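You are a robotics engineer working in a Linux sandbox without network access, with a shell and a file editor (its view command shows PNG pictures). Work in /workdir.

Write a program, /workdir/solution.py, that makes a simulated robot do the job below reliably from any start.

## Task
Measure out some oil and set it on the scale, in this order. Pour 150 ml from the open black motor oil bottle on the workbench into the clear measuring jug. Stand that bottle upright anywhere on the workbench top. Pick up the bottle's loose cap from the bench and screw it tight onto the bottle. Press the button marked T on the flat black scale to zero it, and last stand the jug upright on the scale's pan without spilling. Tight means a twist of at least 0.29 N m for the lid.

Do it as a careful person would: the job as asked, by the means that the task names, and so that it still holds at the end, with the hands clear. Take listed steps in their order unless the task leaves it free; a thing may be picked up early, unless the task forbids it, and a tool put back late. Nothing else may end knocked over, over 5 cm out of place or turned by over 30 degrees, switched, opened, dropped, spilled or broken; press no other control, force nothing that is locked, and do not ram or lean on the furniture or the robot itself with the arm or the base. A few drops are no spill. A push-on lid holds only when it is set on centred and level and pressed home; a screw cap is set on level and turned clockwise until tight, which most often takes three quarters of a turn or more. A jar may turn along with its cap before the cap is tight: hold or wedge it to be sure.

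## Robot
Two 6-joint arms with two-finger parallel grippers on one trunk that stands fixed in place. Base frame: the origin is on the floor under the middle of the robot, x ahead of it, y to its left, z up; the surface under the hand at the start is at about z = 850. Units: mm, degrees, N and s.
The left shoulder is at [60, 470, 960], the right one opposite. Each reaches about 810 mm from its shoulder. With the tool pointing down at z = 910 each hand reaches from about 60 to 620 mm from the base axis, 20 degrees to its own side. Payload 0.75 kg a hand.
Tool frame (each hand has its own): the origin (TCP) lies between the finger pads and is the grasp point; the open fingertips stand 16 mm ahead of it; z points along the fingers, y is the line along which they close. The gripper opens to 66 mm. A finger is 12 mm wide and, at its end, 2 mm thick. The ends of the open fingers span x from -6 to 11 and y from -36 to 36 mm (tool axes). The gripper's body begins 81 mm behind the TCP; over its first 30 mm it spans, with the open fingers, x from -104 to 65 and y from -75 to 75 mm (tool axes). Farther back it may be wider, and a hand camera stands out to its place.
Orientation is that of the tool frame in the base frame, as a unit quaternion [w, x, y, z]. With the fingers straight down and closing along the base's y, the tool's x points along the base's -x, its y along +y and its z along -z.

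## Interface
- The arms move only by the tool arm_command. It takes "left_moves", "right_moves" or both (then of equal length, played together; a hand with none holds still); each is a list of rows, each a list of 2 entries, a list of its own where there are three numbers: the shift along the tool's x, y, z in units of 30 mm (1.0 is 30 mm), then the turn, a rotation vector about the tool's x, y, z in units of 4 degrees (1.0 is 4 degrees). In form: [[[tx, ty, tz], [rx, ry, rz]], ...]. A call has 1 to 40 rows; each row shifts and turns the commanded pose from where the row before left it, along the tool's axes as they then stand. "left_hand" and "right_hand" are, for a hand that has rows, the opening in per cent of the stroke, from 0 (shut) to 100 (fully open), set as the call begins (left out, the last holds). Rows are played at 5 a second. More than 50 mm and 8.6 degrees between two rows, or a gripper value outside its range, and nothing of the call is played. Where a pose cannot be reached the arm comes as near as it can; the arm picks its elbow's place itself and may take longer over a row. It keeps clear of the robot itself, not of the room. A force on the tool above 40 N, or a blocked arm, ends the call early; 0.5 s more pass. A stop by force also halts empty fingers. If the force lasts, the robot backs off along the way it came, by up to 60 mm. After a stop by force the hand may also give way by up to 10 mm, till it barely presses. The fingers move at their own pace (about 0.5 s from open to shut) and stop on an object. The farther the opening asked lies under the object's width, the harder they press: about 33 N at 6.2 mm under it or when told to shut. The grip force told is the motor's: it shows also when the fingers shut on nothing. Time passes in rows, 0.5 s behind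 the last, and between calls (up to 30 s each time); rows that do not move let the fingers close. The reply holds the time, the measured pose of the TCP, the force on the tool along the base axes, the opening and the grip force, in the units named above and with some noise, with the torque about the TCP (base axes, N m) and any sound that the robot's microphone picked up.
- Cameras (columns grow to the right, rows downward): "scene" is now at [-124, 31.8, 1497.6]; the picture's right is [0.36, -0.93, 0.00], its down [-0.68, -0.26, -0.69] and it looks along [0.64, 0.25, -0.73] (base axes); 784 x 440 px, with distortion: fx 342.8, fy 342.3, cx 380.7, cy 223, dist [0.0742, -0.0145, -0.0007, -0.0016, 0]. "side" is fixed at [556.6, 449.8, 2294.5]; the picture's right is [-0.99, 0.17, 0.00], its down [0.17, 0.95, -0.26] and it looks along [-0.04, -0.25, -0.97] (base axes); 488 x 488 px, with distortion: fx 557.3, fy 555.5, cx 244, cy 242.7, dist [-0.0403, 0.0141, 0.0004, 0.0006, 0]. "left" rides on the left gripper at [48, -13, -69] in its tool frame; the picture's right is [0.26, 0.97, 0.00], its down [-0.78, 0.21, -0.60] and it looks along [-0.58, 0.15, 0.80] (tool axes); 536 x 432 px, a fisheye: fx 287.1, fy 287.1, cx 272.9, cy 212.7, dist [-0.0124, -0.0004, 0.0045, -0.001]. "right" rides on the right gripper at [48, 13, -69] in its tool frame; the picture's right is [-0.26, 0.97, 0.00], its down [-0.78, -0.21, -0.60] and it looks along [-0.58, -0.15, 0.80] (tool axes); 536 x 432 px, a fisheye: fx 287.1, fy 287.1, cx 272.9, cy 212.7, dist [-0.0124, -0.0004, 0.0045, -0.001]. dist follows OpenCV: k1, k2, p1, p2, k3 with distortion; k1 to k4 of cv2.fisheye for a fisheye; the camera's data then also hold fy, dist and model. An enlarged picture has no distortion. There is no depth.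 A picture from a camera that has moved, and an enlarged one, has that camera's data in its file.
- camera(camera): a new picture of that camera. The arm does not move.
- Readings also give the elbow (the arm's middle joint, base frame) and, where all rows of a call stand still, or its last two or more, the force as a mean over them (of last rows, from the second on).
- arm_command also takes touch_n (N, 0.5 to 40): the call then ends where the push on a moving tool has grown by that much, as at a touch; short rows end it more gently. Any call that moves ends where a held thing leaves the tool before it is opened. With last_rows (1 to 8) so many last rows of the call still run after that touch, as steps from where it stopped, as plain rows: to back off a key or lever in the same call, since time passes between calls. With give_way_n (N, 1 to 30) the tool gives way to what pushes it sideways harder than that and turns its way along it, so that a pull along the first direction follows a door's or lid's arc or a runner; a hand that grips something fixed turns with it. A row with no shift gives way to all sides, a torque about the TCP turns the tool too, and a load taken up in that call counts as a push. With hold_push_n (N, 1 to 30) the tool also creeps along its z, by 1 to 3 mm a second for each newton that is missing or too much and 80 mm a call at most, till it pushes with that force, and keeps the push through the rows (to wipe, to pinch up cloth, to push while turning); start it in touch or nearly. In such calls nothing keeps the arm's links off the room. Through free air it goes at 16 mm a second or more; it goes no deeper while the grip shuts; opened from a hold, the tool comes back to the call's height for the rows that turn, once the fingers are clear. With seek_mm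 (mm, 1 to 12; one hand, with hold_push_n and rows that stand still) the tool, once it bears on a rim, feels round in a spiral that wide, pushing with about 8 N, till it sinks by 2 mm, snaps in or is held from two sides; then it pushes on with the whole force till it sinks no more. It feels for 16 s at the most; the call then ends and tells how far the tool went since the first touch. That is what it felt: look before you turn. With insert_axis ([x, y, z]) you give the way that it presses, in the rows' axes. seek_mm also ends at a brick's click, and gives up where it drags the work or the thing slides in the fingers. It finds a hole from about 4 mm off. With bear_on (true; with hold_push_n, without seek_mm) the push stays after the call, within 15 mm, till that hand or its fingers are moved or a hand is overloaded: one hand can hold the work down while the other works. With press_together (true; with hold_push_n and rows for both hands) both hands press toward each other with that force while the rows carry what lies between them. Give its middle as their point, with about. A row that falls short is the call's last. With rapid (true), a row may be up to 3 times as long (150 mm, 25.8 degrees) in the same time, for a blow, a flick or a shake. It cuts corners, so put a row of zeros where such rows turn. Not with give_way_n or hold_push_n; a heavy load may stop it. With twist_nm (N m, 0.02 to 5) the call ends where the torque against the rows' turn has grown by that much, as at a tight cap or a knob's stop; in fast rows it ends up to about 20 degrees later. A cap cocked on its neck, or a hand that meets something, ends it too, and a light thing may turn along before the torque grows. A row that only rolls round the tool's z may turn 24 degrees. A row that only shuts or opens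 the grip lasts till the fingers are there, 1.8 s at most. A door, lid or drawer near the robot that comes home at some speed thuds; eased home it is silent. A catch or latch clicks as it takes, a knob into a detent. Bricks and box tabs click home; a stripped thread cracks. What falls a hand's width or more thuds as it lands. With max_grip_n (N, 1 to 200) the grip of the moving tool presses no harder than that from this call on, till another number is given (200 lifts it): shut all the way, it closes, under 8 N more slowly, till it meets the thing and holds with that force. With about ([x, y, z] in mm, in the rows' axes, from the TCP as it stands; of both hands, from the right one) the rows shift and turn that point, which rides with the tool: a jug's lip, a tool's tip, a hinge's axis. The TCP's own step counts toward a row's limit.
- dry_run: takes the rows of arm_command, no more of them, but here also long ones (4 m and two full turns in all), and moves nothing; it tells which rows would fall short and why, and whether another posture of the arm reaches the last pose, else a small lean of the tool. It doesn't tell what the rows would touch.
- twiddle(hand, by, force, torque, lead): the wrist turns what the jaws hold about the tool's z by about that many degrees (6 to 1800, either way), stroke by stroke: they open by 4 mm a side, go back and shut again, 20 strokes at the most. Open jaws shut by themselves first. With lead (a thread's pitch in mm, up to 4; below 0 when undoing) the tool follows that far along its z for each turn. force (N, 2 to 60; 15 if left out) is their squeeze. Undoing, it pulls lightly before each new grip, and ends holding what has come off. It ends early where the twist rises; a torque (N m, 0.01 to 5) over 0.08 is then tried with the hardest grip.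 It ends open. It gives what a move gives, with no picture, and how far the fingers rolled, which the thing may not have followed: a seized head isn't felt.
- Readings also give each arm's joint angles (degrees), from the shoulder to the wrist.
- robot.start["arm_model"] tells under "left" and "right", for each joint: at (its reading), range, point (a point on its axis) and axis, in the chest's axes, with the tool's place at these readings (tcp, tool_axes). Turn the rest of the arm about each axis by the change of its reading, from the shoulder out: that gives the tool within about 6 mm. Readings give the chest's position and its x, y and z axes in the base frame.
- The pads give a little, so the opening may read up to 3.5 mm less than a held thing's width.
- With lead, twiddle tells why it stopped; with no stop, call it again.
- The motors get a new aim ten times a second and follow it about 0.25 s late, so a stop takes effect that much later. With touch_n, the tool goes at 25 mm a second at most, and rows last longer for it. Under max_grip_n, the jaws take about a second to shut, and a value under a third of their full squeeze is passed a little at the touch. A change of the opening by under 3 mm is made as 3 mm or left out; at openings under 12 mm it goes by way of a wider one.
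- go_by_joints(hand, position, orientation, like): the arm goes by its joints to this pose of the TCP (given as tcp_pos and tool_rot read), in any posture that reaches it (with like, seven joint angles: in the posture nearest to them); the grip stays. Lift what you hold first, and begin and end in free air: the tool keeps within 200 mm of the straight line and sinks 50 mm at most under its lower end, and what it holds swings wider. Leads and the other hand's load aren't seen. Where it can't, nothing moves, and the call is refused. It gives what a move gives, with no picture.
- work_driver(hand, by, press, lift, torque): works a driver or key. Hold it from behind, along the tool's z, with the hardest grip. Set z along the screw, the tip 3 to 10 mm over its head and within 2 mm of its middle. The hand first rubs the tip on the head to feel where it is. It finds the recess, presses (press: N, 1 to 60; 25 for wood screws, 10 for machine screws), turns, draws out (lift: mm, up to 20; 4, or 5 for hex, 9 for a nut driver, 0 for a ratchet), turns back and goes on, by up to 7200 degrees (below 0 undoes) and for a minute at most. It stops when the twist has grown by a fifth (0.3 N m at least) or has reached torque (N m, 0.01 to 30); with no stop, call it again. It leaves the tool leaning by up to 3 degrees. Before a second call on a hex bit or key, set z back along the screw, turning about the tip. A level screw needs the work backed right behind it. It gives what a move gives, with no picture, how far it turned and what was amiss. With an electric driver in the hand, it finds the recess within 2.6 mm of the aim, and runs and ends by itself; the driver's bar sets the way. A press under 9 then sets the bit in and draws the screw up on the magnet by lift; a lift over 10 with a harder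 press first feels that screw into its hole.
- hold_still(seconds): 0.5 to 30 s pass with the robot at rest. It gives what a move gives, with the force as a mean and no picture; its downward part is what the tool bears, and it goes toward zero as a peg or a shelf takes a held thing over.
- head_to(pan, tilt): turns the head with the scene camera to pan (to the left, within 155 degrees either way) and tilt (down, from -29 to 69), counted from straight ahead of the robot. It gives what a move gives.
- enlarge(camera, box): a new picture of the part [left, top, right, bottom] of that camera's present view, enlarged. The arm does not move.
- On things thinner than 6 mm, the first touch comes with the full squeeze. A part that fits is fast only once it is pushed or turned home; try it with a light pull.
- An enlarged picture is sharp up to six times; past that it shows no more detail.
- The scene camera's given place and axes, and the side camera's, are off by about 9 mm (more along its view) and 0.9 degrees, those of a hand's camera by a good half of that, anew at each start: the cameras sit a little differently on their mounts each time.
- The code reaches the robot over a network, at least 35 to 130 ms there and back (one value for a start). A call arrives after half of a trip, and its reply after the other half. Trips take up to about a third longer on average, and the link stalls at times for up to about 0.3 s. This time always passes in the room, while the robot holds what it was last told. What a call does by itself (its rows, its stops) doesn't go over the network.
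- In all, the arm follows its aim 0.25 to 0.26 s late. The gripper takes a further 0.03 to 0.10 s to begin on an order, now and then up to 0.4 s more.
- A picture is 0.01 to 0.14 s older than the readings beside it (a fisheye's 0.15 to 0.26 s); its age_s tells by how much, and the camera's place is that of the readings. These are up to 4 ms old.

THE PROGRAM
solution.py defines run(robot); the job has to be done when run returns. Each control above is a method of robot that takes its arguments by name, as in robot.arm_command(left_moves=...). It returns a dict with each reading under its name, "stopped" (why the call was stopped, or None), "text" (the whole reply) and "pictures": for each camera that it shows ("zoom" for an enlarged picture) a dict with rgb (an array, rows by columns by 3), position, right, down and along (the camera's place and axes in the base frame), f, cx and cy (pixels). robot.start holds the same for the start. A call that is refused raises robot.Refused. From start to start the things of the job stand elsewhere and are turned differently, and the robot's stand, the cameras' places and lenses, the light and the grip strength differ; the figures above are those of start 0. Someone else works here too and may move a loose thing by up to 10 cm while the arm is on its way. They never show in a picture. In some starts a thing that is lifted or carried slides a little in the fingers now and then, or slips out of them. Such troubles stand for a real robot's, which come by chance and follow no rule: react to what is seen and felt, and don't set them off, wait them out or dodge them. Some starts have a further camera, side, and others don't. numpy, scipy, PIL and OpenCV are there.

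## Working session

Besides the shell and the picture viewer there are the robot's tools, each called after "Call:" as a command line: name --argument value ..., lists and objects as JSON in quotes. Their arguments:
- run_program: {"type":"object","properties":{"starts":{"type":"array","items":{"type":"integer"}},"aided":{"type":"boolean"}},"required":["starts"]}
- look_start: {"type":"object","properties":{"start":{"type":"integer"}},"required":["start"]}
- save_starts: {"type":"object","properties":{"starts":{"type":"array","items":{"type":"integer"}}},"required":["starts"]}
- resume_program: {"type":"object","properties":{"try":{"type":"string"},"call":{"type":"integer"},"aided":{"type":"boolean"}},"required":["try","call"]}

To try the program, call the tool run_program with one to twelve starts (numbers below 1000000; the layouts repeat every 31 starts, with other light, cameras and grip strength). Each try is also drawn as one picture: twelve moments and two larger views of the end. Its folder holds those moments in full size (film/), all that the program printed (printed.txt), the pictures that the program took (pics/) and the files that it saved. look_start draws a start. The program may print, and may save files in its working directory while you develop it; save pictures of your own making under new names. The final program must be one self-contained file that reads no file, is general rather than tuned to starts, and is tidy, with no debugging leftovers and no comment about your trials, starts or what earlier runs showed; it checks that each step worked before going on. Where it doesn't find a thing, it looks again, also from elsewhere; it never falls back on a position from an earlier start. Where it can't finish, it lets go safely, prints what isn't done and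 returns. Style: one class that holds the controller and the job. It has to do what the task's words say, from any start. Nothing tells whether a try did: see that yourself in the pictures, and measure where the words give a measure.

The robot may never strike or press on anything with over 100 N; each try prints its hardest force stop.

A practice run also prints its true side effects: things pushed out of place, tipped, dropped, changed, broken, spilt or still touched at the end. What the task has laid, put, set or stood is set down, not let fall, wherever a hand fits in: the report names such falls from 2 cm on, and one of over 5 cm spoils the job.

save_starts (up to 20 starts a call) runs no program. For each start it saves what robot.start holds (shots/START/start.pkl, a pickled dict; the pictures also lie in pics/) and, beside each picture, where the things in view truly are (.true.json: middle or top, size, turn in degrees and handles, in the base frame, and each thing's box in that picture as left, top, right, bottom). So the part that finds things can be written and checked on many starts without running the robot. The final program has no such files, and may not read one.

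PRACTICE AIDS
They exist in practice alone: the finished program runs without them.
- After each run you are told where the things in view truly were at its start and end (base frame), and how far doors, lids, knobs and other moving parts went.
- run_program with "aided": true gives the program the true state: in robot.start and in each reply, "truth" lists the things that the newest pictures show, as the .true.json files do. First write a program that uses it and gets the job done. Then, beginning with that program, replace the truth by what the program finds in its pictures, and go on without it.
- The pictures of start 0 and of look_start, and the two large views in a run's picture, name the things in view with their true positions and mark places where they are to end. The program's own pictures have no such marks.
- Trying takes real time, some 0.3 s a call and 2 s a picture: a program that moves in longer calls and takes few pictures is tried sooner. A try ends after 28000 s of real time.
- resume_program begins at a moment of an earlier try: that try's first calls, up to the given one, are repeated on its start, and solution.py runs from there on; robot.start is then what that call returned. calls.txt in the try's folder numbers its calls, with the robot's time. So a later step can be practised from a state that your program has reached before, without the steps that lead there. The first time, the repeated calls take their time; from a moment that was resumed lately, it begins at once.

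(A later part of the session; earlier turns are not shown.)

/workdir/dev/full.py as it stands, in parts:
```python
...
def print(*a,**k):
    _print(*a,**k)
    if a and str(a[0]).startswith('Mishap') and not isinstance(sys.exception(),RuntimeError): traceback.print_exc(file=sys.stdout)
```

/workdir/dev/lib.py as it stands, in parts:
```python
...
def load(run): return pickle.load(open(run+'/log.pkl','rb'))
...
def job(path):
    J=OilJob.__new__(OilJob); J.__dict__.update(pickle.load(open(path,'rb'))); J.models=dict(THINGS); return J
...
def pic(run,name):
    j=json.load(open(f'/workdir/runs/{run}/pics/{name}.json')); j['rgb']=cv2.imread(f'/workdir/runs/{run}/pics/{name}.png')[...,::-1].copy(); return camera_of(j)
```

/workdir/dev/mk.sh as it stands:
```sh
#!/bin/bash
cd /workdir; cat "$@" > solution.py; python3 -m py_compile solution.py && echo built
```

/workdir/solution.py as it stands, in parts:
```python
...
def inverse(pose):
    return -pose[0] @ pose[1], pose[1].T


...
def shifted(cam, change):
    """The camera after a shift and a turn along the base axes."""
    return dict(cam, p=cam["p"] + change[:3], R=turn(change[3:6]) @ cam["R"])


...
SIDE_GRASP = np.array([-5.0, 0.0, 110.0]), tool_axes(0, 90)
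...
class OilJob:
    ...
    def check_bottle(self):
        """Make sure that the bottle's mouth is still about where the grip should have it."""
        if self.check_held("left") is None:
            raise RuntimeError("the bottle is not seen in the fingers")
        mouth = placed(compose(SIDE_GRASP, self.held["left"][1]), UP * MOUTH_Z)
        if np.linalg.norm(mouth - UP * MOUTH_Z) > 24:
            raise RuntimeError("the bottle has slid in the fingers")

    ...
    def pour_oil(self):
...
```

Call:
run_program --starts '[269465,181,170,223157,304196,257888,3011,3034]' --aided true

```text
start 269465: the program ran to its end; ended at 432 s after 306 calls; force stops 0; side effects: none; picture: runs/051_start269465/film.png
truly, at the start (base frame, mm): motor oil bottle middle [437.0, 499.0, 961.0], turned 116.0 degrees; measuring jug middle [366.0, 196.0, 922.0], turned 5.0 degrees; parts scale tare button middle [264.0, -95.0, 869.0], slid to -0.0 (shut 0.0, open 2.0); parts scale pan top [368.0, -40.0, 868.0], turned -90.0 degrees; lid middle [300.0, 320.0, 861.0], turned -90.0 degrees; spare purple pack release button middle [553.0, -652.0, 892.0], slid to -0.0 (shut 0.0, open 3.0); battery terminal clamp middle [582.0, -408.0, 859.0], turned -98.0 degrees; terminal clamp bolt middle [581.0, -388.0, 861.0], turned to -0.0 degrees (shut 0.0, open 720.0); red box flap middle [577.0, -390.0, 851.0], turned -90.0 degrees; round cream release button middle [624.0, -386.0, 900.0], slid to -0.0 (shut 0.0, open 4.0); plastic tag middle [531.0, -269.0, 851.0], turned -90.0 degrees; spare purple pack middle [600.0, -645.0, 875.0], turned -82.0 degrees
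truly, at the end (base frame, mm): motor oil bottle middle [421.0, 307.0, 961.0], turned 142.0 degrees; measuring jug middle [366.0, 196.0, 922.0], turned 5.0 degrees; workbench top top [730.0, -170.0, 850.0], turned -90.0 degrees; parts scale tare button middle [264.0, -95.0, 869.0], slid to -0.0 (shut 0.0, open 2.0); parts scale pan top [368.0, -40.0, 868.0], turned -90.0 degrees; vice jaw middle [220.0, 710.0, 920.0], slid to 0.0 (shut 0.0, open 80.0); vice screw bar middle [145.0, 710.0, 896.0], turned to 0.0 degrees (shut 0.0, open 200.0); spare purple pack release button middle [553.0, -652.0, 892.0], slid to -0.0 (shut 0.0, open 3.0); spare cover bolt middle [530.0, 590.0, 863.0], turned -90.0 degrees
truly, parts that move: parts scale tare button slides from 0 (shut) to 2 (open) mm: -0 at the start, -0 to -0 on the way, -0 at the end; spare purple pack release button slides from 0 (shut) to 3 (open) mm: -0 at the start, -0 to -0 on the way, -0 at the end; terminal clamp bolt turns from 0 (shut) to 720 (open) degrees: -0 at the start, -0 to -0 on the way, -0 at the end; round cream release button slides from 0 (shut) to 4 (open) mm: -0 at the start, -0 to -0 on the way, -0 at the end; vice jaw slides from 0 (shut) to 80 (open) mm: 0 at the start, 0 to 0 on the way, 0 at the end; vice screw bar turns from 0 (shut) to 200 (open) degrees: 0 at the start, 0 to 0 on the way, 0 at the end; purple battery pack release button slides from 0 (shut) to 3 (open) mm: -0 at the start, -0 to -0 on the way, -0 at the end; black card end turns from 0 (shut) to 150 (open) degrees: 0 at the start, 0 to 0 on the way, 0 at the end

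start 181: the program ran to its end; ended at 408 s after 285 calls; force stops 0; side effects: none; picture: runs/051_start181/film.png
truly, at the start (base frame, mm): motor oil bottle middle [461.0, 410.0, 961.0], turned -52.0 degrees; measuring jug middle [457.0, 62.0, 922.0], turned -105.0 degrees; workbench top top [780.0, -270.0, 850.0], turned -90.0 degrees; parts scale tare button middle [314.0, -195.0, 869.0], slid to -0.0 (shut 0.0, open 2.0); parts scale pan top [418.0, -140.0, 868.0], turned -90.0 degrees; lid middle [350.0, 220.0, 861.0], turned -90.0 degrees; plastic tag middle [581.0, -369.0, 851.0], turned -90.0 degrees; terminal clamp bolt middle [631.0, -488.0, 861.0], turned to -0.0 degrees (shut 0.0, open 720.0); battery terminal clamp middle [632.0, -508.0, 859.0], turned -98.0 degrees; red box flap middle [627.0, -490.0, 851.0], turned -90.0 degrees
truly, at the end (base frame, mm): motor oil bottle middle [459.0, 336.0, 961.0], turned -18.0 degrees; measuring jug middle [457.0, 62.0, 922.0], turned -105.0 degrees; workbench top top [780.0, -270.0, 850.0], turned -90.0 degrees; parts scale tare button middle [314.0, -195.0, 869.0], slid to -0.0 (shut 0.0, open 2.0); parts scale pan top [418.0, -140.0, 868.0], turned -90.0 degrees; vice jaw middle [270.0, 610.0, 920.0], slid to 0.0 (shut 0.0, open 80.0); vice screw bar middle [195.0, 610.0, 896.0], turned to 0.0 degrees (shut 0.0, open 200.0)
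truly, parts that move: parts scale tare button slides from 0 (shut) to 2 (open) mm: -0 at the start, -0 to -0 on the way, -0 at the end; terminal clamp bolt turns from 0 (shut) to 720 (open) degrees: -0 at the start, -0 to -0 on the way, -0 at the end; vice jaw slides from 0 (shut) to 80 (open) mm: 0 at the start, 0 to 0 on the way, 0 at the end; vice screw bar turns from 0 (shut) to 200 (open) degrees: 0 at the start, 0 to 0 on the way, 0 at the end; purple battery pack release button slides from 0 (shut) to 3 (open) mm: -0 at the start, -0 to -0 on the way, -0 at the end; black card end turns from 0 (shut) to 150 (open) degrees: 0 at the start, 0 to 0 on the way, 0 at the end; black card end turns from 0 (shut) to 150 (open) degrees: 0 at the start, 0 to 0 on the way, 0 at the end; black card end turns from 0 (shut) to 150 (open) degrees: 0 at the start, 0 to 0 on the way, 0 at the end

start 170: the program ran to its end; ended at 399 s after 276 calls; force stops 0; side effects: none; picture: runs/051_start170/film.png
truly, at the start (base frame, mm): motor oil bottle middle [438.0, 382.0, 961.0], turned -97.0 degrees; measuring jug middle [393.0, 148.0, 922.0], turned -23.0 degrees; parts scale tare button middle [314.0, -145.0, 869.0], slid to -0.0 (shut 0.0, open 2.0); parts scale pan top [418.0, -90.0, 868.0], turned -90.0 degrees; lid middle [350.0, 270.0, 861.0], turned -90.0 degrees; plastic tag middle [581.0, -319.0, 851.0], turned -90.0 degrees; terminal clamp bolt middle [631.0, -438.0, 861.0], turned to -0.0 degrees (shut 0.0, open 720.0); battery terminal clamp middle [632.0, -458.0, 859.0], turned -98.0 degrees
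truly, at the end (base frame, mm): motor oil bottle middle [459.0, 354.0, 961.0], turned -29.0 degrees; measuring jug middle [393.0, 148.0, 922.0], turned -23.0 degrees; workbench top top [780.0, -220.0, 850.0], turned -90.0 degrees; parts scale tare button middle [314.0, -145.0, 869.0], slid to -0.0 (shut 0.0, open 2.0); parts scale pan top [418.0, -90.0, 868.0], turned -90.0 degrees; vice jaw middle [270.0, 660.0, 920.0], slid to 0.0 (shut 0.0, open 80.0); vice screw bar middle [195.0, 660.0, 896.0], turned to 0.0 degrees (shut 0.0, open 200.0)
truly, parts that move: parts scale tare button slides from 0 (shut) to 2 (open) mm: -0 at the start, -0 to -0 on the way, -0 at the end; terminal clamp bolt turns from 0 (shut) to 720 (open) degrees: -0 at the start, -0 to -0 on the way, -0 at the end; vice jaw slides from 0 (shut) to 80 (open) mm: 0 at the start, 0 to 0 on the way, 0 at the end; vice screw bar turns from 0 (shut) to 200 (open) degrees: 0 at the start, 0 to 0 on the way, 0 at the end; black card end turns from 0 (shut) to 150 (open) degrees: 0 at the start, 0 to 0 on the way, 0 at the end; purple battery pack release button slides from 0 (shut) to 3 (open) mm: -0 at the start, -0 to -0 on the way, -0 at the end; black card end turns from 0 (shut) to 150 (open) degrees: 0 at the start, 0 to 0 on the way, 0 at the end; black card end turns from 0 (shut) to 150 (open) degrees: 0 at the start, 0 to 0 on the way, 0 at the end

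start 223157: the program ran to its end; ended at 408 s after 294 calls; force stops 0; side effects: none; picture: runs/051_start223157/film.png
truly, at the start (base frame, mm): motor oil bottle middle [445.0, 293.0, 961.0], turned -165.0 degrees; measuring jug middle [440.0, -67.0, 922.0], turned 177.0 degrees; parts scale tare button middle [414.0, -345.0, 869.0], slid to -0.0 (shut 0.0, open 2.0); parts scale pan top [518.0, -290.0, 868.0], turned -90.0 degrees; lid middle [450.0, 70.0, 861.0], turned -90.0 degrees; parts scale middle [500.0, -290.0, 859.0], turned -90.0 degrees; vice jaw middle [370.0, 460.0, 920.0], slid to 0.0 (shut 0.0, open 80.0); vice screw bar middle [295.0, 460.0, 896.0], turned to 0.0 degrees (shut 0.0, open 200.0)
truly, at the end (base frame, mm): motor oil bottle middle [458.0, 275.0, 961.0], turned 164.0 degrees; measuring jug middle [440.0, -67.0, 922.0], turned 177.0 degrees; parts scale tare button middle [414.0, -345.0, 869.0], slid to -0.0 (shut 0.0, open 2.0); parts scale pan top [518.0, -290.0, 868.0], turned -90.0 degrees; vice jaw middle [370.0, 460.0, 920.0], slid to 0.0 (shut 0.0, open 80.0); vice screw bar middle [295.0, 460.0, 896.0], turned to 0.0 degrees (shut 0.0, open 200.0)
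truly, parts that move: parts scale tare button slides from 0 (shut) to 2 (open) mm: -0 at the start, -0 to -0 on the way, -0 at the end; vice jaw slides from 0 (shut) to 80 (open) mm: 0 at the start, 0 to 0 on the way, 0 at the end; vice screw bar turns from 0 (shut) to 200 (open) degrees: 0 at the start, 0 to 0 on the way, 0 at the end; black card end turns from 0 (shut) to 150 (open) degrees: 0 at the start, 0 to 0 on the way, 0 at the end; purple battery pack release button slides from 0 (shut) to 3 (open) mm: -0 at the start, -0 to -0 on the way, -0 at the end; terminal clamp bolt turns from 0 (shut) to 720 (open) degrees: -0 at the start, -0 to -0 on the way, -0 at the end; round cream release button slides from 0 (shut) to 4 (open) mm: -0 at the start, -0 to -0 on the way, -0 at the end; black card end turns from 0 (shut) to 150 (open) degrees: 0 at the start, 0 to 0 on the way, 0 at the end

start 304196: the program ran to its end; ended at 401 s after 279 calls; force stops 0; side effects: none; picture: runs/051_start304196/film.png
truly, at the start (base frame, mm): motor oil bottle middle [454.0, 451.0, 961.0], turned -70.0 degrees; measuring jug middle [338.0, 67.0, 922.0], turned -142.0 degrees; parts scale tare button middle [314.0, -195.0, 869.0], slid to -0.0 (shut 0.0, open 2.0); parts scale pan top [418.0, -140.0, 868.0], turned -90.0 degrees; lid middle [350.0, 220.0, 861.0], turned -90.0 degrees; plastic tag middle [581.0, -369.0, 851.0], turned -90.0 degrees; terminal clamp bolt middle [631.0, -488.0, 861.0], turned to -0.0 degrees (shut 0.0, open 720.0); battery terminal clamp middle [632.0, -508.0, 859.0], turned -98.0 degrees; red box flap middle [627.0, -490.0, 851.0], turned -90.0 degrees
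truly, at the end (base frame, mm): motor oil bottle middle [443.0, 332.0, 961.0], turned -18.0 degrees; measuring jug middle [338.0, 67.0, 922.0], turned -141.0 degrees; workbench top top [780.0, -270.0, 850.0], turned -90.0 degrees; parts scale tare button middle [314.0, -195.0, 869.0], slid to -0.0 (shut 0.0, open 2.0); parts scale pan top [418.0, -140.0, 868.0], turned -90.0 degrees; vice jaw middle [270.0, 610.0, 920.0], slid to 0.0 (shut 0.0, open 80.0); vice screw bar middle [195.0, 610.0, 896.0], turned to 0.0 degrees (shut 0.0, open 200.0)
truly, parts that move: parts scale tare button slides from 0 (shut) to 2 (open) mm: -0 at the start, -0 to -0 on the way, -0 at the end; terminal clamp bolt turns from 0 (shut) to 720 (open) degrees: -0 at the start, -0 to -0 on the way, -0 at the end; vice jaw slides from 0 (shut) to 80 (open) mm: 0 at the start, 0 to 0 on the way, 0 at the end; vice screw bar turns from 0 (shut) to 200 (open) degrees: 0 at the start, 0 to 0 on the way, 0 at the end; purple battery pack release button slides from 0 (shut) to 3 (open) mm: -0 at the start, -0 to -0 on the way, -0 at the end; black card end turns from 0 (shut) to 150 (open) degrees: 0 at the start, 0 to 0 on the way, 0 at the end; round cream release button slides from 0 (shut) to 4 (open) mm: -0 at the start, -0 to -0 on the way, -0 at the end; black card end turns from 0 (shut) to 150 (open) degrees: 0 at the start, 0 to 0 on the way, 0 at the end

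start 257888: the program ran to its end; ended at 390 s after 287 calls; force stops 0; side effects: none; picture: runs/051_start257888/film.png
truly, at the start (base frame, mm): motor oil bottle middle [432.0, 358.0, 961.0], turned -47.0 degrees; measuring jug middle [456.0, 3.0, 922.0], turned 29.0 degrees; parts scale tare button middle [414.0, -245.0, 869.0], slid to -0.0 (shut 0.0, open 2.0); parts scale pan top [518.0, -190.0, 868.0], turned -90.0 degrees; lid middle [450.0, 170.0, 861.0], turned -90.0 degrees
truly, at the end (base frame, mm): motor oil bottle middle [466.0, 305.0, 961.0], turned -25.0 degrees; measuring jug middle [456.0, 3.0, 922.0], turned 29.0 degrees; workbench top top [880.0, -320.0, 850.0], turned -90.0 degrees; parts scale tare button middle [414.0, -245.0, 869.0], slid to -0.0 (shut 0.0, open 2.0); parts scale pan top [518.0, -190.0, 868.0], turned -90.0 degrees; vice jaw middle [370.0, 560.0, 920.0], slid to 0.0 (shut 0.0, open 80.0); vice screw bar middle [295.0, 560.0, 896.0], turned to 0.0 degrees (shut 0.0, open 200.0)
truly, parts that move: parts scale tare button slides from 0 (shut) to 2 (open) mm: -0 at the start, -0 to -0 on the way, -0 at the end; vice jaw slides from 0 (shut) to 80 (open) mm: 0 at the start, 0 to 0 on the way, 0 at the end; vice screw bar turns from 0 (shut) to 200 (open) degrees: 0 at the start, 0 to 0 on the way, 0 at the end; purple battery pack release button slides from 0 (shut) to 3 (open) mm: -0 at the start, -0 to -0 on the way, -0 at the end; black card end turns from 0 (shut) to 150 (open) degrees: 0 at the start, 0 to 0 on the way, 0 at the end; terminal clamp bolt turns from 0 (shut) to 720 (open) degrees: -0 at the start, -0 to -0 on the way, -0 at the end; round cream release button slides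 from 0 (shut) to 4 (open) mm: -0 at the start, -0 to -0 on the way, -0 at the end; black card end turns from 0 (shut) to 150 (open) degrees: 0 at the start, 0 to 0 on the way, 0 at the end

start 3011: the program ran to its end; ended at 503 s after 323 calls; force stops 0; side effects: none; picture: runs/051_start3011/film.png
truly, at the start (base frame, mm): motor oil bottle middle [389.0, 433.0, 961.0], turned 93.0 degrees; measuring jug middle [463.0, 177.0, 922.0], turned -76.0 degrees; parts scale tare button middle [314.0, -145.0, 869.0], slid to -0.0 (shut 0.0, open 2.0); parts scale pan top [418.0, -90.0, 868.0], turned -90.0 degrees; lid middle [350.0, 270.0, 861.0], turned -90.0 degrees; plastic tag middle [581.0, -319.0, 851.0], turned -90.0 degrees; terminal clamp bolt middle [631.0, -438.0, 861.0], turned to -0.0 degrees (shut 0.0, open 720.0); battery terminal clamp middle [632.0, -458.0, 859.0], turned -98.0 degrees; vice jaw middle [270.0, 660.0, 920.0], slid to 0.0 (shut 0.0, open 80.0); red box flap middle [627.0, -440.0, 851.0], turned -90.0 degrees
truly, at the end (base frame, mm): motor oil bottle middle [335.0, 105.0, 961.0], turned 119.0 degrees; measuring jug middle [463.0, 177.0, 922.0], turned -76.0 degrees; workbench top top [780.0, -220.0, 850.0], turned -90.0 degrees; parts scale tare button middle [314.0, -145.0, 869.0], slid to -0.0 (shut 0.0, open 2.0); parts scale pan top [418.0, -90.0, 868.0], turned -90.0 degrees; vice jaw middle [270.0, 660.0, 920.0], slid to 0.0 (shut 0.0, open 80.0); vice screw bar middle [195.0, 660.0, 896.0], turned to 0.0 degrees (shut 0.0, open 200.0)
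truly, parts that move: parts scale tare button slides from 0 (shut) to 2 (open) mm: -0 at the start, -0 to -0 on the way, -0 at the end; terminal clamp bolt turns from 0 (shut) to 720 (open) degrees: -0 at the start, -0 to -0 on the way, -0 at the end; vice jaw slides from 0 (shut) to 80 (open) mm: 0 at the start, 0 to 0 on the way, 0 at the end; vice screw bar turns from 0 (shut) to 200 (open) degrees: 0 at the start, 0 to 0 on the way, 0 at the end; black card end turns from 0 (shut) to 150 (open) degrees: 0 at the start, 0 to 0 on the way, 0 at the end; purple battery pack release button slides from 0 (shut) to 3 (open) mm: -0 at the start, -0 to -0 on the way, -0 at the end; black card end turns from 0 (shut) to 150 (open) degrees: 0 at the start, 0 to 0 on the way, 0 at the end; black card end turns from 0 (shut) to 150 (open) degrees: 0 at the start, 0 to 0 on the way, 0 at the end

start 3034: the program ran to its end; ended at 377 s after 271 calls; force stops 0; side effects: none; picture: runs/051_start3034/film.png
truly, at the start (base frame, mm): motor oil bottle middle [468.0, 497.0, 961.0], turned 46.0 degrees; measuring jug middle [325.0, 128.0, 922.0], turned -70.0 degrees; parts scale tare button middle [314.0, -145.0, 869.0], slid to -0.0 (shut 0.0, open 2.0); parts scale pan top [418.0, -90.0, 868.0], turned -90.0 degrees; lid middle [350.0, 270.0, 861.0], turned -90.0 degrees; vice jaw middle [270.0, 660.0, 920.0], slid to 0.0 (shut 0.0, open 80.0); plastic tag middle [581.0, -319.0, 851.0], turned -90.0 degrees; terminal clamp bolt middle [631.0, -438.0, 861.0], turned to -0.0 degrees (shut 0.0, open 720.0); battery terminal clamp middle [632.0, -458.0, 859.0], turned -98.0 degrees; red box flap middle [627.0, -440.0, 851.0], turned -90.0 degrees
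truly, at the end (base frame, mm): motor oil bottle middle [465.0, 355.0, 961.0], turned -25.0 degrees; measuring jug middle [325.0, 128.0, 922.0], turned -70.0 degrees; parts scale tare button middle [314.0, -145.0, 869.0], slid to -0.0 (shut 0.0, open 2.0); parts scale pan top [418.0, -90.0, 868.0], turned -90.0 degrees; vice jaw middle [270.0, 660.0, 920.0], slid to 0.0 (shut 0.0, open 80.0); vice screw bar middle [195.0, 660.0, 896.0], turned to 0.0 degrees (shut 0.0, open 200.0)
truly, parts that move: parts scale tare button slides from 0 (shut) to 2 (open) mm: -0 at the start, -0 to -0 on the way, -0 at the end; vice jaw slides from 0 (shut) to 80 (open) mm: 0 at the start, 0 to 0 on the way, 0 at the end; terminal clamp bolt turns from 0 (shut) to 720 (open) degrees: -0 at the start, -0 to -0 on the way, -0 at the end; vice screw bar turns from 0 (shut) to 200 (open) degrees: 0 at the start, 0 to 0 on the way, 0 at the end; black card end turns from 0 (shut) to 150 (open) degrees: 0 at the start, 0 to 0 on the way, 0 at the end; purple battery pack release button slides from 0 (shut) to 3 (open) mm: -0 at the start, -0 to -0 on the way, -0 at the end; black card end turns from 0 (shut) to 150 (open) degrees: 0 at the start, 0 to 0 on the way, 0 at the end; black card end turns from 0 (shut) to 150 (open) degrees: 0 at the start, 0 to 0 on the way, 0 at the end
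```

```bash
cd /workdir; dev/mk.sh src/*.py; for r in runs/051_*; do echo == $r; awk '/^=== STEP pour_oil/{p=1} p' $r/out.txt | awk '/~ part \[4, 1.5, 4\]/{f=$6" "$NF; next} /check_held/{ if ($0 !~ /o=3[0-9]\./) {sub(/.*\] tilt/,"tilt"); print "  " f, $0}; next} /MODE|CORRUPTED|Mishap|Poured|Traceback/{print}' | cut -c1-130; grep MODE $r/out.txt; done
```

```text
built
== runs/051_start170
  n=6 1.83 tilt 1.3 tcp-in-thing [ -5.8   1.3 151.9] slid 1 o=57.4
CORRUPTED
  n=112 1.40 tilt 65.7 tcp-in-thing [ -4.1  -1.  150.6] slid 41 o=57.4
  n=6 1.47 tilt 31.2 tcp-in-thing [ -5.1  -0.2 151.7] slid 2 o=57.4
Mishap: the bottle has slid in the fingers.
  n=6 1.82 tilt 0.9 tcp-in-thing [ -6.6   0.3 153. ] slid 2 o=57.4
  n=6 1.80 tilt 0.2 tcp-in-thing [ -6.    0.9 152.7] slid 1 o=57.4
  n=6 1.70 tilt 1.2 tcp-in-thing [ -6.3   0.3 109.9] slid 2 o=56.8
  n=6 1.80 tilt 0.8 tcp-in-thing [ -3.8   0.7 113.7] slid 5 o=56.8
  n=6 1.52 tilt 64.1 tcp-in-thing [ -4.1   0.5 113.7] slid 0 o=56.8
  n=112 1.45 tilt 74.9 tcp-in-thing [ -4.5   0.7 107.7] slid 6 o=56.8
Poured about 147 ml.
  n=112 1.44 tilt 34.1 tcp-in-thing [ -3.5   0.2 108.7] slid 1 o=56.6
  n=6 1.75 tilt 1.4 tcp-in-thing [ -3.5   1.1 113.1] slid 5 o=56.6
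  n=6 1.80 tilt 0.3 tcp-in-thing [ -3.6   1.4 113.2] slid 0 o=56.6
MODE 1
== runs/051_start181
  n=6 1.66 tilt 1.1 tcp-in-thing [ -7.6  -0.1 153.4] slid 2 o=57.4
CORRUPTED
  n=6 1.71 tilt 64.5 tcp-in-thing [ -0.9  -0.9 144.7] slid 35 o=57.4
  n=6 1.80 tilt 31.9 tcp-in-thing [ -3.7   1.2 148.7] slid 5 o=57.4
Mishap: the bottle has slid in the fingers.
  n=6 2.06 tilt 0.4 tcp-in-thing [ -5.6   1.5 151.8] slid 4 o=57.4
  n=6 1.70 tilt 1.0 tcp-in-thing [ -6.9   0.8 152.7] slid 2 o=57.4
  n=6 1.69 tilt 1.1 tcp-in-thing [ -7.9  -0.9 112.6] slid 3 o=57.1
  n=6 2.08 tilt 1.1 tcp-in-thing [ -5.5  -0.7 111.5] slid 3 o=57.1
  n=6 1.74 tilt 65.1 tcp-in-thing [ -5.8  -0.6 111. ] slid 1 o=57.1
  n=6 1.79 tilt 78.6 tcp-in-thing [ -5.5  -1.  111.4] slid 1 o=57.1
Poured about 153 ml.
  n=6 1.62 tilt 29.3 tcp-in-thing [ -1.2  -2.5 117. ] slid 7 o=56.5
  n=6 2.07 tilt 0.3 tcp-in-thing [ -0.6  -2.3 115. ] slid 2 o=56.5
  n=6 1.66 tilt 1.9 tcp-in-thing [ -0.2  -1.4 120.6] slid 6 o=56.5
MODE 1
== runs/051_start223157
Mishap: the bottle slipped from the hand.
  n=6 1.81 tilt 1.0 tcp-in-thing [ -8.3  -0.4 155.3] slid 4 o=57.2
CORRUPTED
  n=6 1.97 tilt 1.2 tcp-in-thing [ -5.6   1.  153.4] slid 43 o=57.2
Mishap: the bottle has slid in the fingers.
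  n=6 1.96 tilt 1.1 tcp-in-thing [ -6.4   1.1 153.5] slid 1 o=57.2
  n=6 1.76 tilt 0.4 tcp-in-thing [ -5.8   1.  153.8] slid 1 o=57.2
  n=6 1.83 tilt 0.6 tcp-in-thing [ -3.7   1.1 110.9] slid 1 o=56.8
  n=6 2.01 tilt 0.7 tcp-in-thing [ -3.9   1.1 110.6] slid 0 o=56.8
  n=6 1.47 tilt 65.2 tcp-in-thing [ -4.5   0.8 110.8] slid 1 o=56.8
  n=6 1.98 tilt 77.4 tcp-in-thing [ -6.2   1.4 111.1] slid 2 o=56.8
Poured about 145 ml.
  n=6 1.54 tilt 31.1 tcp-in-thing [ -5.4   0.6 110.9] slid 1 o=56.8
  n=6 1.98 tilt 0.8 tcp-in-thing [ -5.    0.2 110.5] slid 1 o=56.8
  n=6 1.71 tilt 1.6 tcp-in-thing [ -4.3   0.5 111.6] slid 1 o=56.8
MODE 0
== runs/051_start257888
  n=6 1.81 tilt 1.4 tcp-in-thing [ -6.   1. 152.] slid 0 o=57.4
CORRUPTED
  n=6 1.59 tilt 65.2 tcp-in-thing [ -4.3  -0.5 150.2] slid 40 o=57.4
  n=112 1.28 tilt 31.7 tcp-in-thing [ -4.4   0.2 150.5] slid 1 o=57.4
Mishap: the bottle has slid in the fingers.
  n=6 2.06 tilt 0.3 tcp-in-thing [ -6.1   0.6 152.8] slid 3 o=57.4
  n=6 1.82 tilt 0.4 tcp-in-thing [ -6.2   0.8 152.4] slid 1 o=57.4
  n=6 1.75 tilt 0.3 tcp-in-thing [ -6.5   0.6 108.6] slid 1 o=56.8
  n=6 1.84 tilt 0.6 tcp-in-thing [ -6.6   0.7 109.5] slid 1 o=56.8
  n=6 1.76 tilt 65.3 tcp-in-thing [ -6.7   0.9 109.7] slid 0 o=56.8
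  n=6 1.85 tilt 78.6 tcp-in-thing [ -5.2   1.3 108.9] slid 2 o=56.8
Poured about 154 ml.
  n=6 1.64 tilt 30.2 tcp-in-thing [ -5.    0.7 107.9] slid 1 o=56.8
  n=6 1.78 tilt 0.8 tcp-in-thing [ -5.8   0.9 108.4] slid 1 o=56.8
  n=6 1.72 tilt 1.2 tcp-in-thing [ -6.1   0.8 108.8] slid 1 o=56.8
MODE 1
== runs/051_start269465
  n=6 1.62 tilt 0.5 tcp-in-thing [ -5.8   0.1 150.6] slid 1 o=57.6
CORRUPTED
  n=6 1.69 tilt 65.0 tcp-in-thing [ -4.8  -2.6 148.2] slid 38 o=57.6
  n=6 1.70 tilt 31.2 tcp-in-thing [ -7.7  -2.3 155.2] slid 8 o=57.6
Mishap: the bottle has slid in the fingers.
  n=6 1.91 tilt 0.6 tcp-in-thing [ -6.8  -2.1 152. ] slid 3 o=57.6
  n=6 1.61 tilt 0.1 tcp-in-thing [ -6.7  -1.5 152.4] slid 1 o=57.6
  n=6 1.59 tilt 1.5 tcp-in-thing [ -2.7   0.4 114.4] slid 5 o=56.8
  n=6 1.88 tilt 0.4 tcp-in-thing [ -2.5   1.  115. ] slid 1 o=56.8
  n=6 1.87 tilt 65.4 tcp-in-thing [ -3.9  -1.1 117.9] slid 4 o=56.8
  n=6 1.71 tilt 79.3 tcp-in-thing [ -2.9  -1.9 117.7] slid 1 o=56.8
Poured about 151 ml.
  n=112 1.45 tilt 30.0 tcp-in-thing [ -3.4  -1.6 116.7] slid 1 o=56.8
  n=6 1.86 tilt 0.7 tcp-in-thing [ -3.6  -1.1 116. ] slid 1 o=56.8
  n=6 1.55 tilt 0.3 tcp-in-thing [ -3.1  -0.6 116.7] slid 1 o=56.8
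MODE 1
== runs/051_start3011
Mishap: the bottle slipped from the hand.
  n=6 1.92 tilt 1.6 tcp-in-thing [ -3.4  -0.4 142.6] slid 2 o=57.1
CORRUPTED
  n=112 1.77 tilt 65.3 tcp-in-thing [  3.2  -1.2 144.4] slid 35 o=56.9
  n=6 1.74 tilt 30.3 tcp-in-thing [  2.7  -2.4 146.1] slid 2 o=56.9
Mishap: the bottle has slid in the fingers.
  n=6 2.05 tilt 0.8 tcp-in-thing [  2.9  -2.6 143.9] slid 2 o=56.9
  n=6 1.95 tilt 0.5 tcp-in-thing [  1.8  -2.  144. ] slid 1 o=56.9
  n=6 1.90 tilt 0.4 tcp-in-thing [ -6.2  -0.4 106.5] slid 2 o=57.1
  n=6 1.97 tilt 0.7 tcp-in-thing [ -3.8  -0.6 112.6] slid 6 o=56.9
  n=6 1.79 tilt 65.3 tcp-in-thing [ -3.8  -0.9 113.2] slid 1 o=56.9
  n=6 1.63 tilt 78.2 tcp-in-thing [ -4.   -1.4 113.7] slid 1 o=56.9
Poured about 155 ml.
  n=6 1.61 tilt 30.5 tcp-in-thing [ -3.5  -1.7 113.8] slid 1 o=56.9
  n=6 2.00 tilt 0.4 tcp-in-thing [ -4.4  -1.7 113.3] slid 1 o=56.9
  n=6 1.94 tilt 1.6 tcp-in-thing [ -1.9  -1.  117.7] slid 5 o=56.8
MODE 2
== runs/051_start3034
  n=6 1.70 tilt 2.2 tcp-in-thing [ -4.1  -0.  151.3] slid 1 o=57.4
CORRUPTED
  n=6 1.87 tilt 0.5 tcp-in-thing [ -3.9   0.7 152.1] slid 42 o=57.4
Mishap: the bottle has slid in the fingers.
  n=6 1.87 tilt 0.6 tcp-in-thing [ -4.2   0.7 152.4] slid 0 o=57.4
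  n=6 1.70 tilt 0.6 tcp-in-thing [ -3.8   0.2 152.3] slid 1 o=57.4
  n=6 1.65 tilt 0.8 tcp-in-thing [ -6.3  -0.2 108.8] slid 1 o=57.2
  n=6 1.80 tilt 0.2 tcp-in-thing [ -6.2  -0.2 109.1] slid 0 o=57.2
  n=6 1.63 tilt 64.6 tcp-in-thing [ -7.   -1.  112.9] slid 4 o=57.2
  n=6 1.77 tilt 78.2 tcp-in-thing [ -7.3  -1.  113.1] slid 0 o=57.2
Poured about 153 ml.
  n=6 1.57 tilt 30.5 tcp-in-thing [ -6.7  -2.2 110.2] slid 3 o=57.0
  n=6 1.76 tilt 0.2 tcp-in-thing [ -7.   -2.2 109.8] slid 1 o=57.2
  n=6 1.68 tilt 0.3 tcp-in-thing [ -7.6  -2.3 110.8] slid 1 o=57.2
MODE 0
== runs/051_start304196
  n=6 1.82 tilt 1.3 tcp-in-thing [ -6.2  -0.4 151.4] slid 0 o=57.5
CORRUPTED
  n=6 1.69 tilt 64.2 tcp-in-thing [ -4.   -1.1 149.7] slid 40 o=57.5
  n=6 1.98 tilt 28.8 tcp-in-thing [ -6.1  -1.6 155.1] slid 6 o=57.5
Mishap: the bottle has slid in the fingers.
  n=6 1.99 tilt 0.9 tcp-in-thing [ -6.2  -1.2 153.8] slid 1 o=57.5
  n=6 1.88 tilt 0.7 tcp-in-thing [ -7.6  -2.2 155.2] slid 2 o=57.5
  n=6 1.80 tilt 1.0 tcp-in-thing [ -6.4  -0.3 109.6] slid 1 o=57.2
  n=6 1.93 tilt 0.9 tcp-in-thing [ -7.2   0.2 111.8] slid 2 o=57.2
  n=6 1.63 tilt 65.5 tcp-in-thing [ -6.3   0.6 112.6] slid 1 o=57.2
  n=6 1.80 tilt 78.8 tcp-in-thing [ -6.8  -0.1 113.5] slid 1 o=57.2
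Poured about 154 ml.
  n=6 1.67 tilt 30.4 tcp-in-thing [ -2.2  -2.1 120.1] slid 8 o=56.8
  n=6 1.97 tilt 0.4 tcp-in-thing [ -3.4  -1.8 119.9] slid 1 o=56.8
  n=6 1.75 tilt 0.4 tcp-in-thing [ -3.6  -1.9 120.4] slid 0 o=56.8
MODE 1
```

```bash
cd /workdir && cat > dev/v73.py <<'EOF'
exec(open('/workdir/dev/lib.py').read())
R='/workdir/runs/050_start269465'
L=load(R); J=job(R+'/pour_oil.pkl'); byn={e[0]:e for e in L}
J.state.update(byn[140][2]); J.held['left']=('bottle',inverse((np.array([-4.5,0.2,108.8]),SIDE_GRASP[1])))
J.enlarge=lambda *a: shifted(pic('049_start269465','162_zoom'),J.head_error)
try: J.check_bottle(); print('passed')
except RuntimeError as e: print(e, inverse(J.held['left'][1])[0])
EOF
python3 dev/v73.py; dev/mk.sh src/*.py; cp solution.py final_052.py; diff final_049.py solution.py | grep -c '^[<>]'; grep -c "Dev\|harness" solution.py
```

```text
the bottle has slid in the fingers [ -4.92   1.49 163.09]
built
43
0
```

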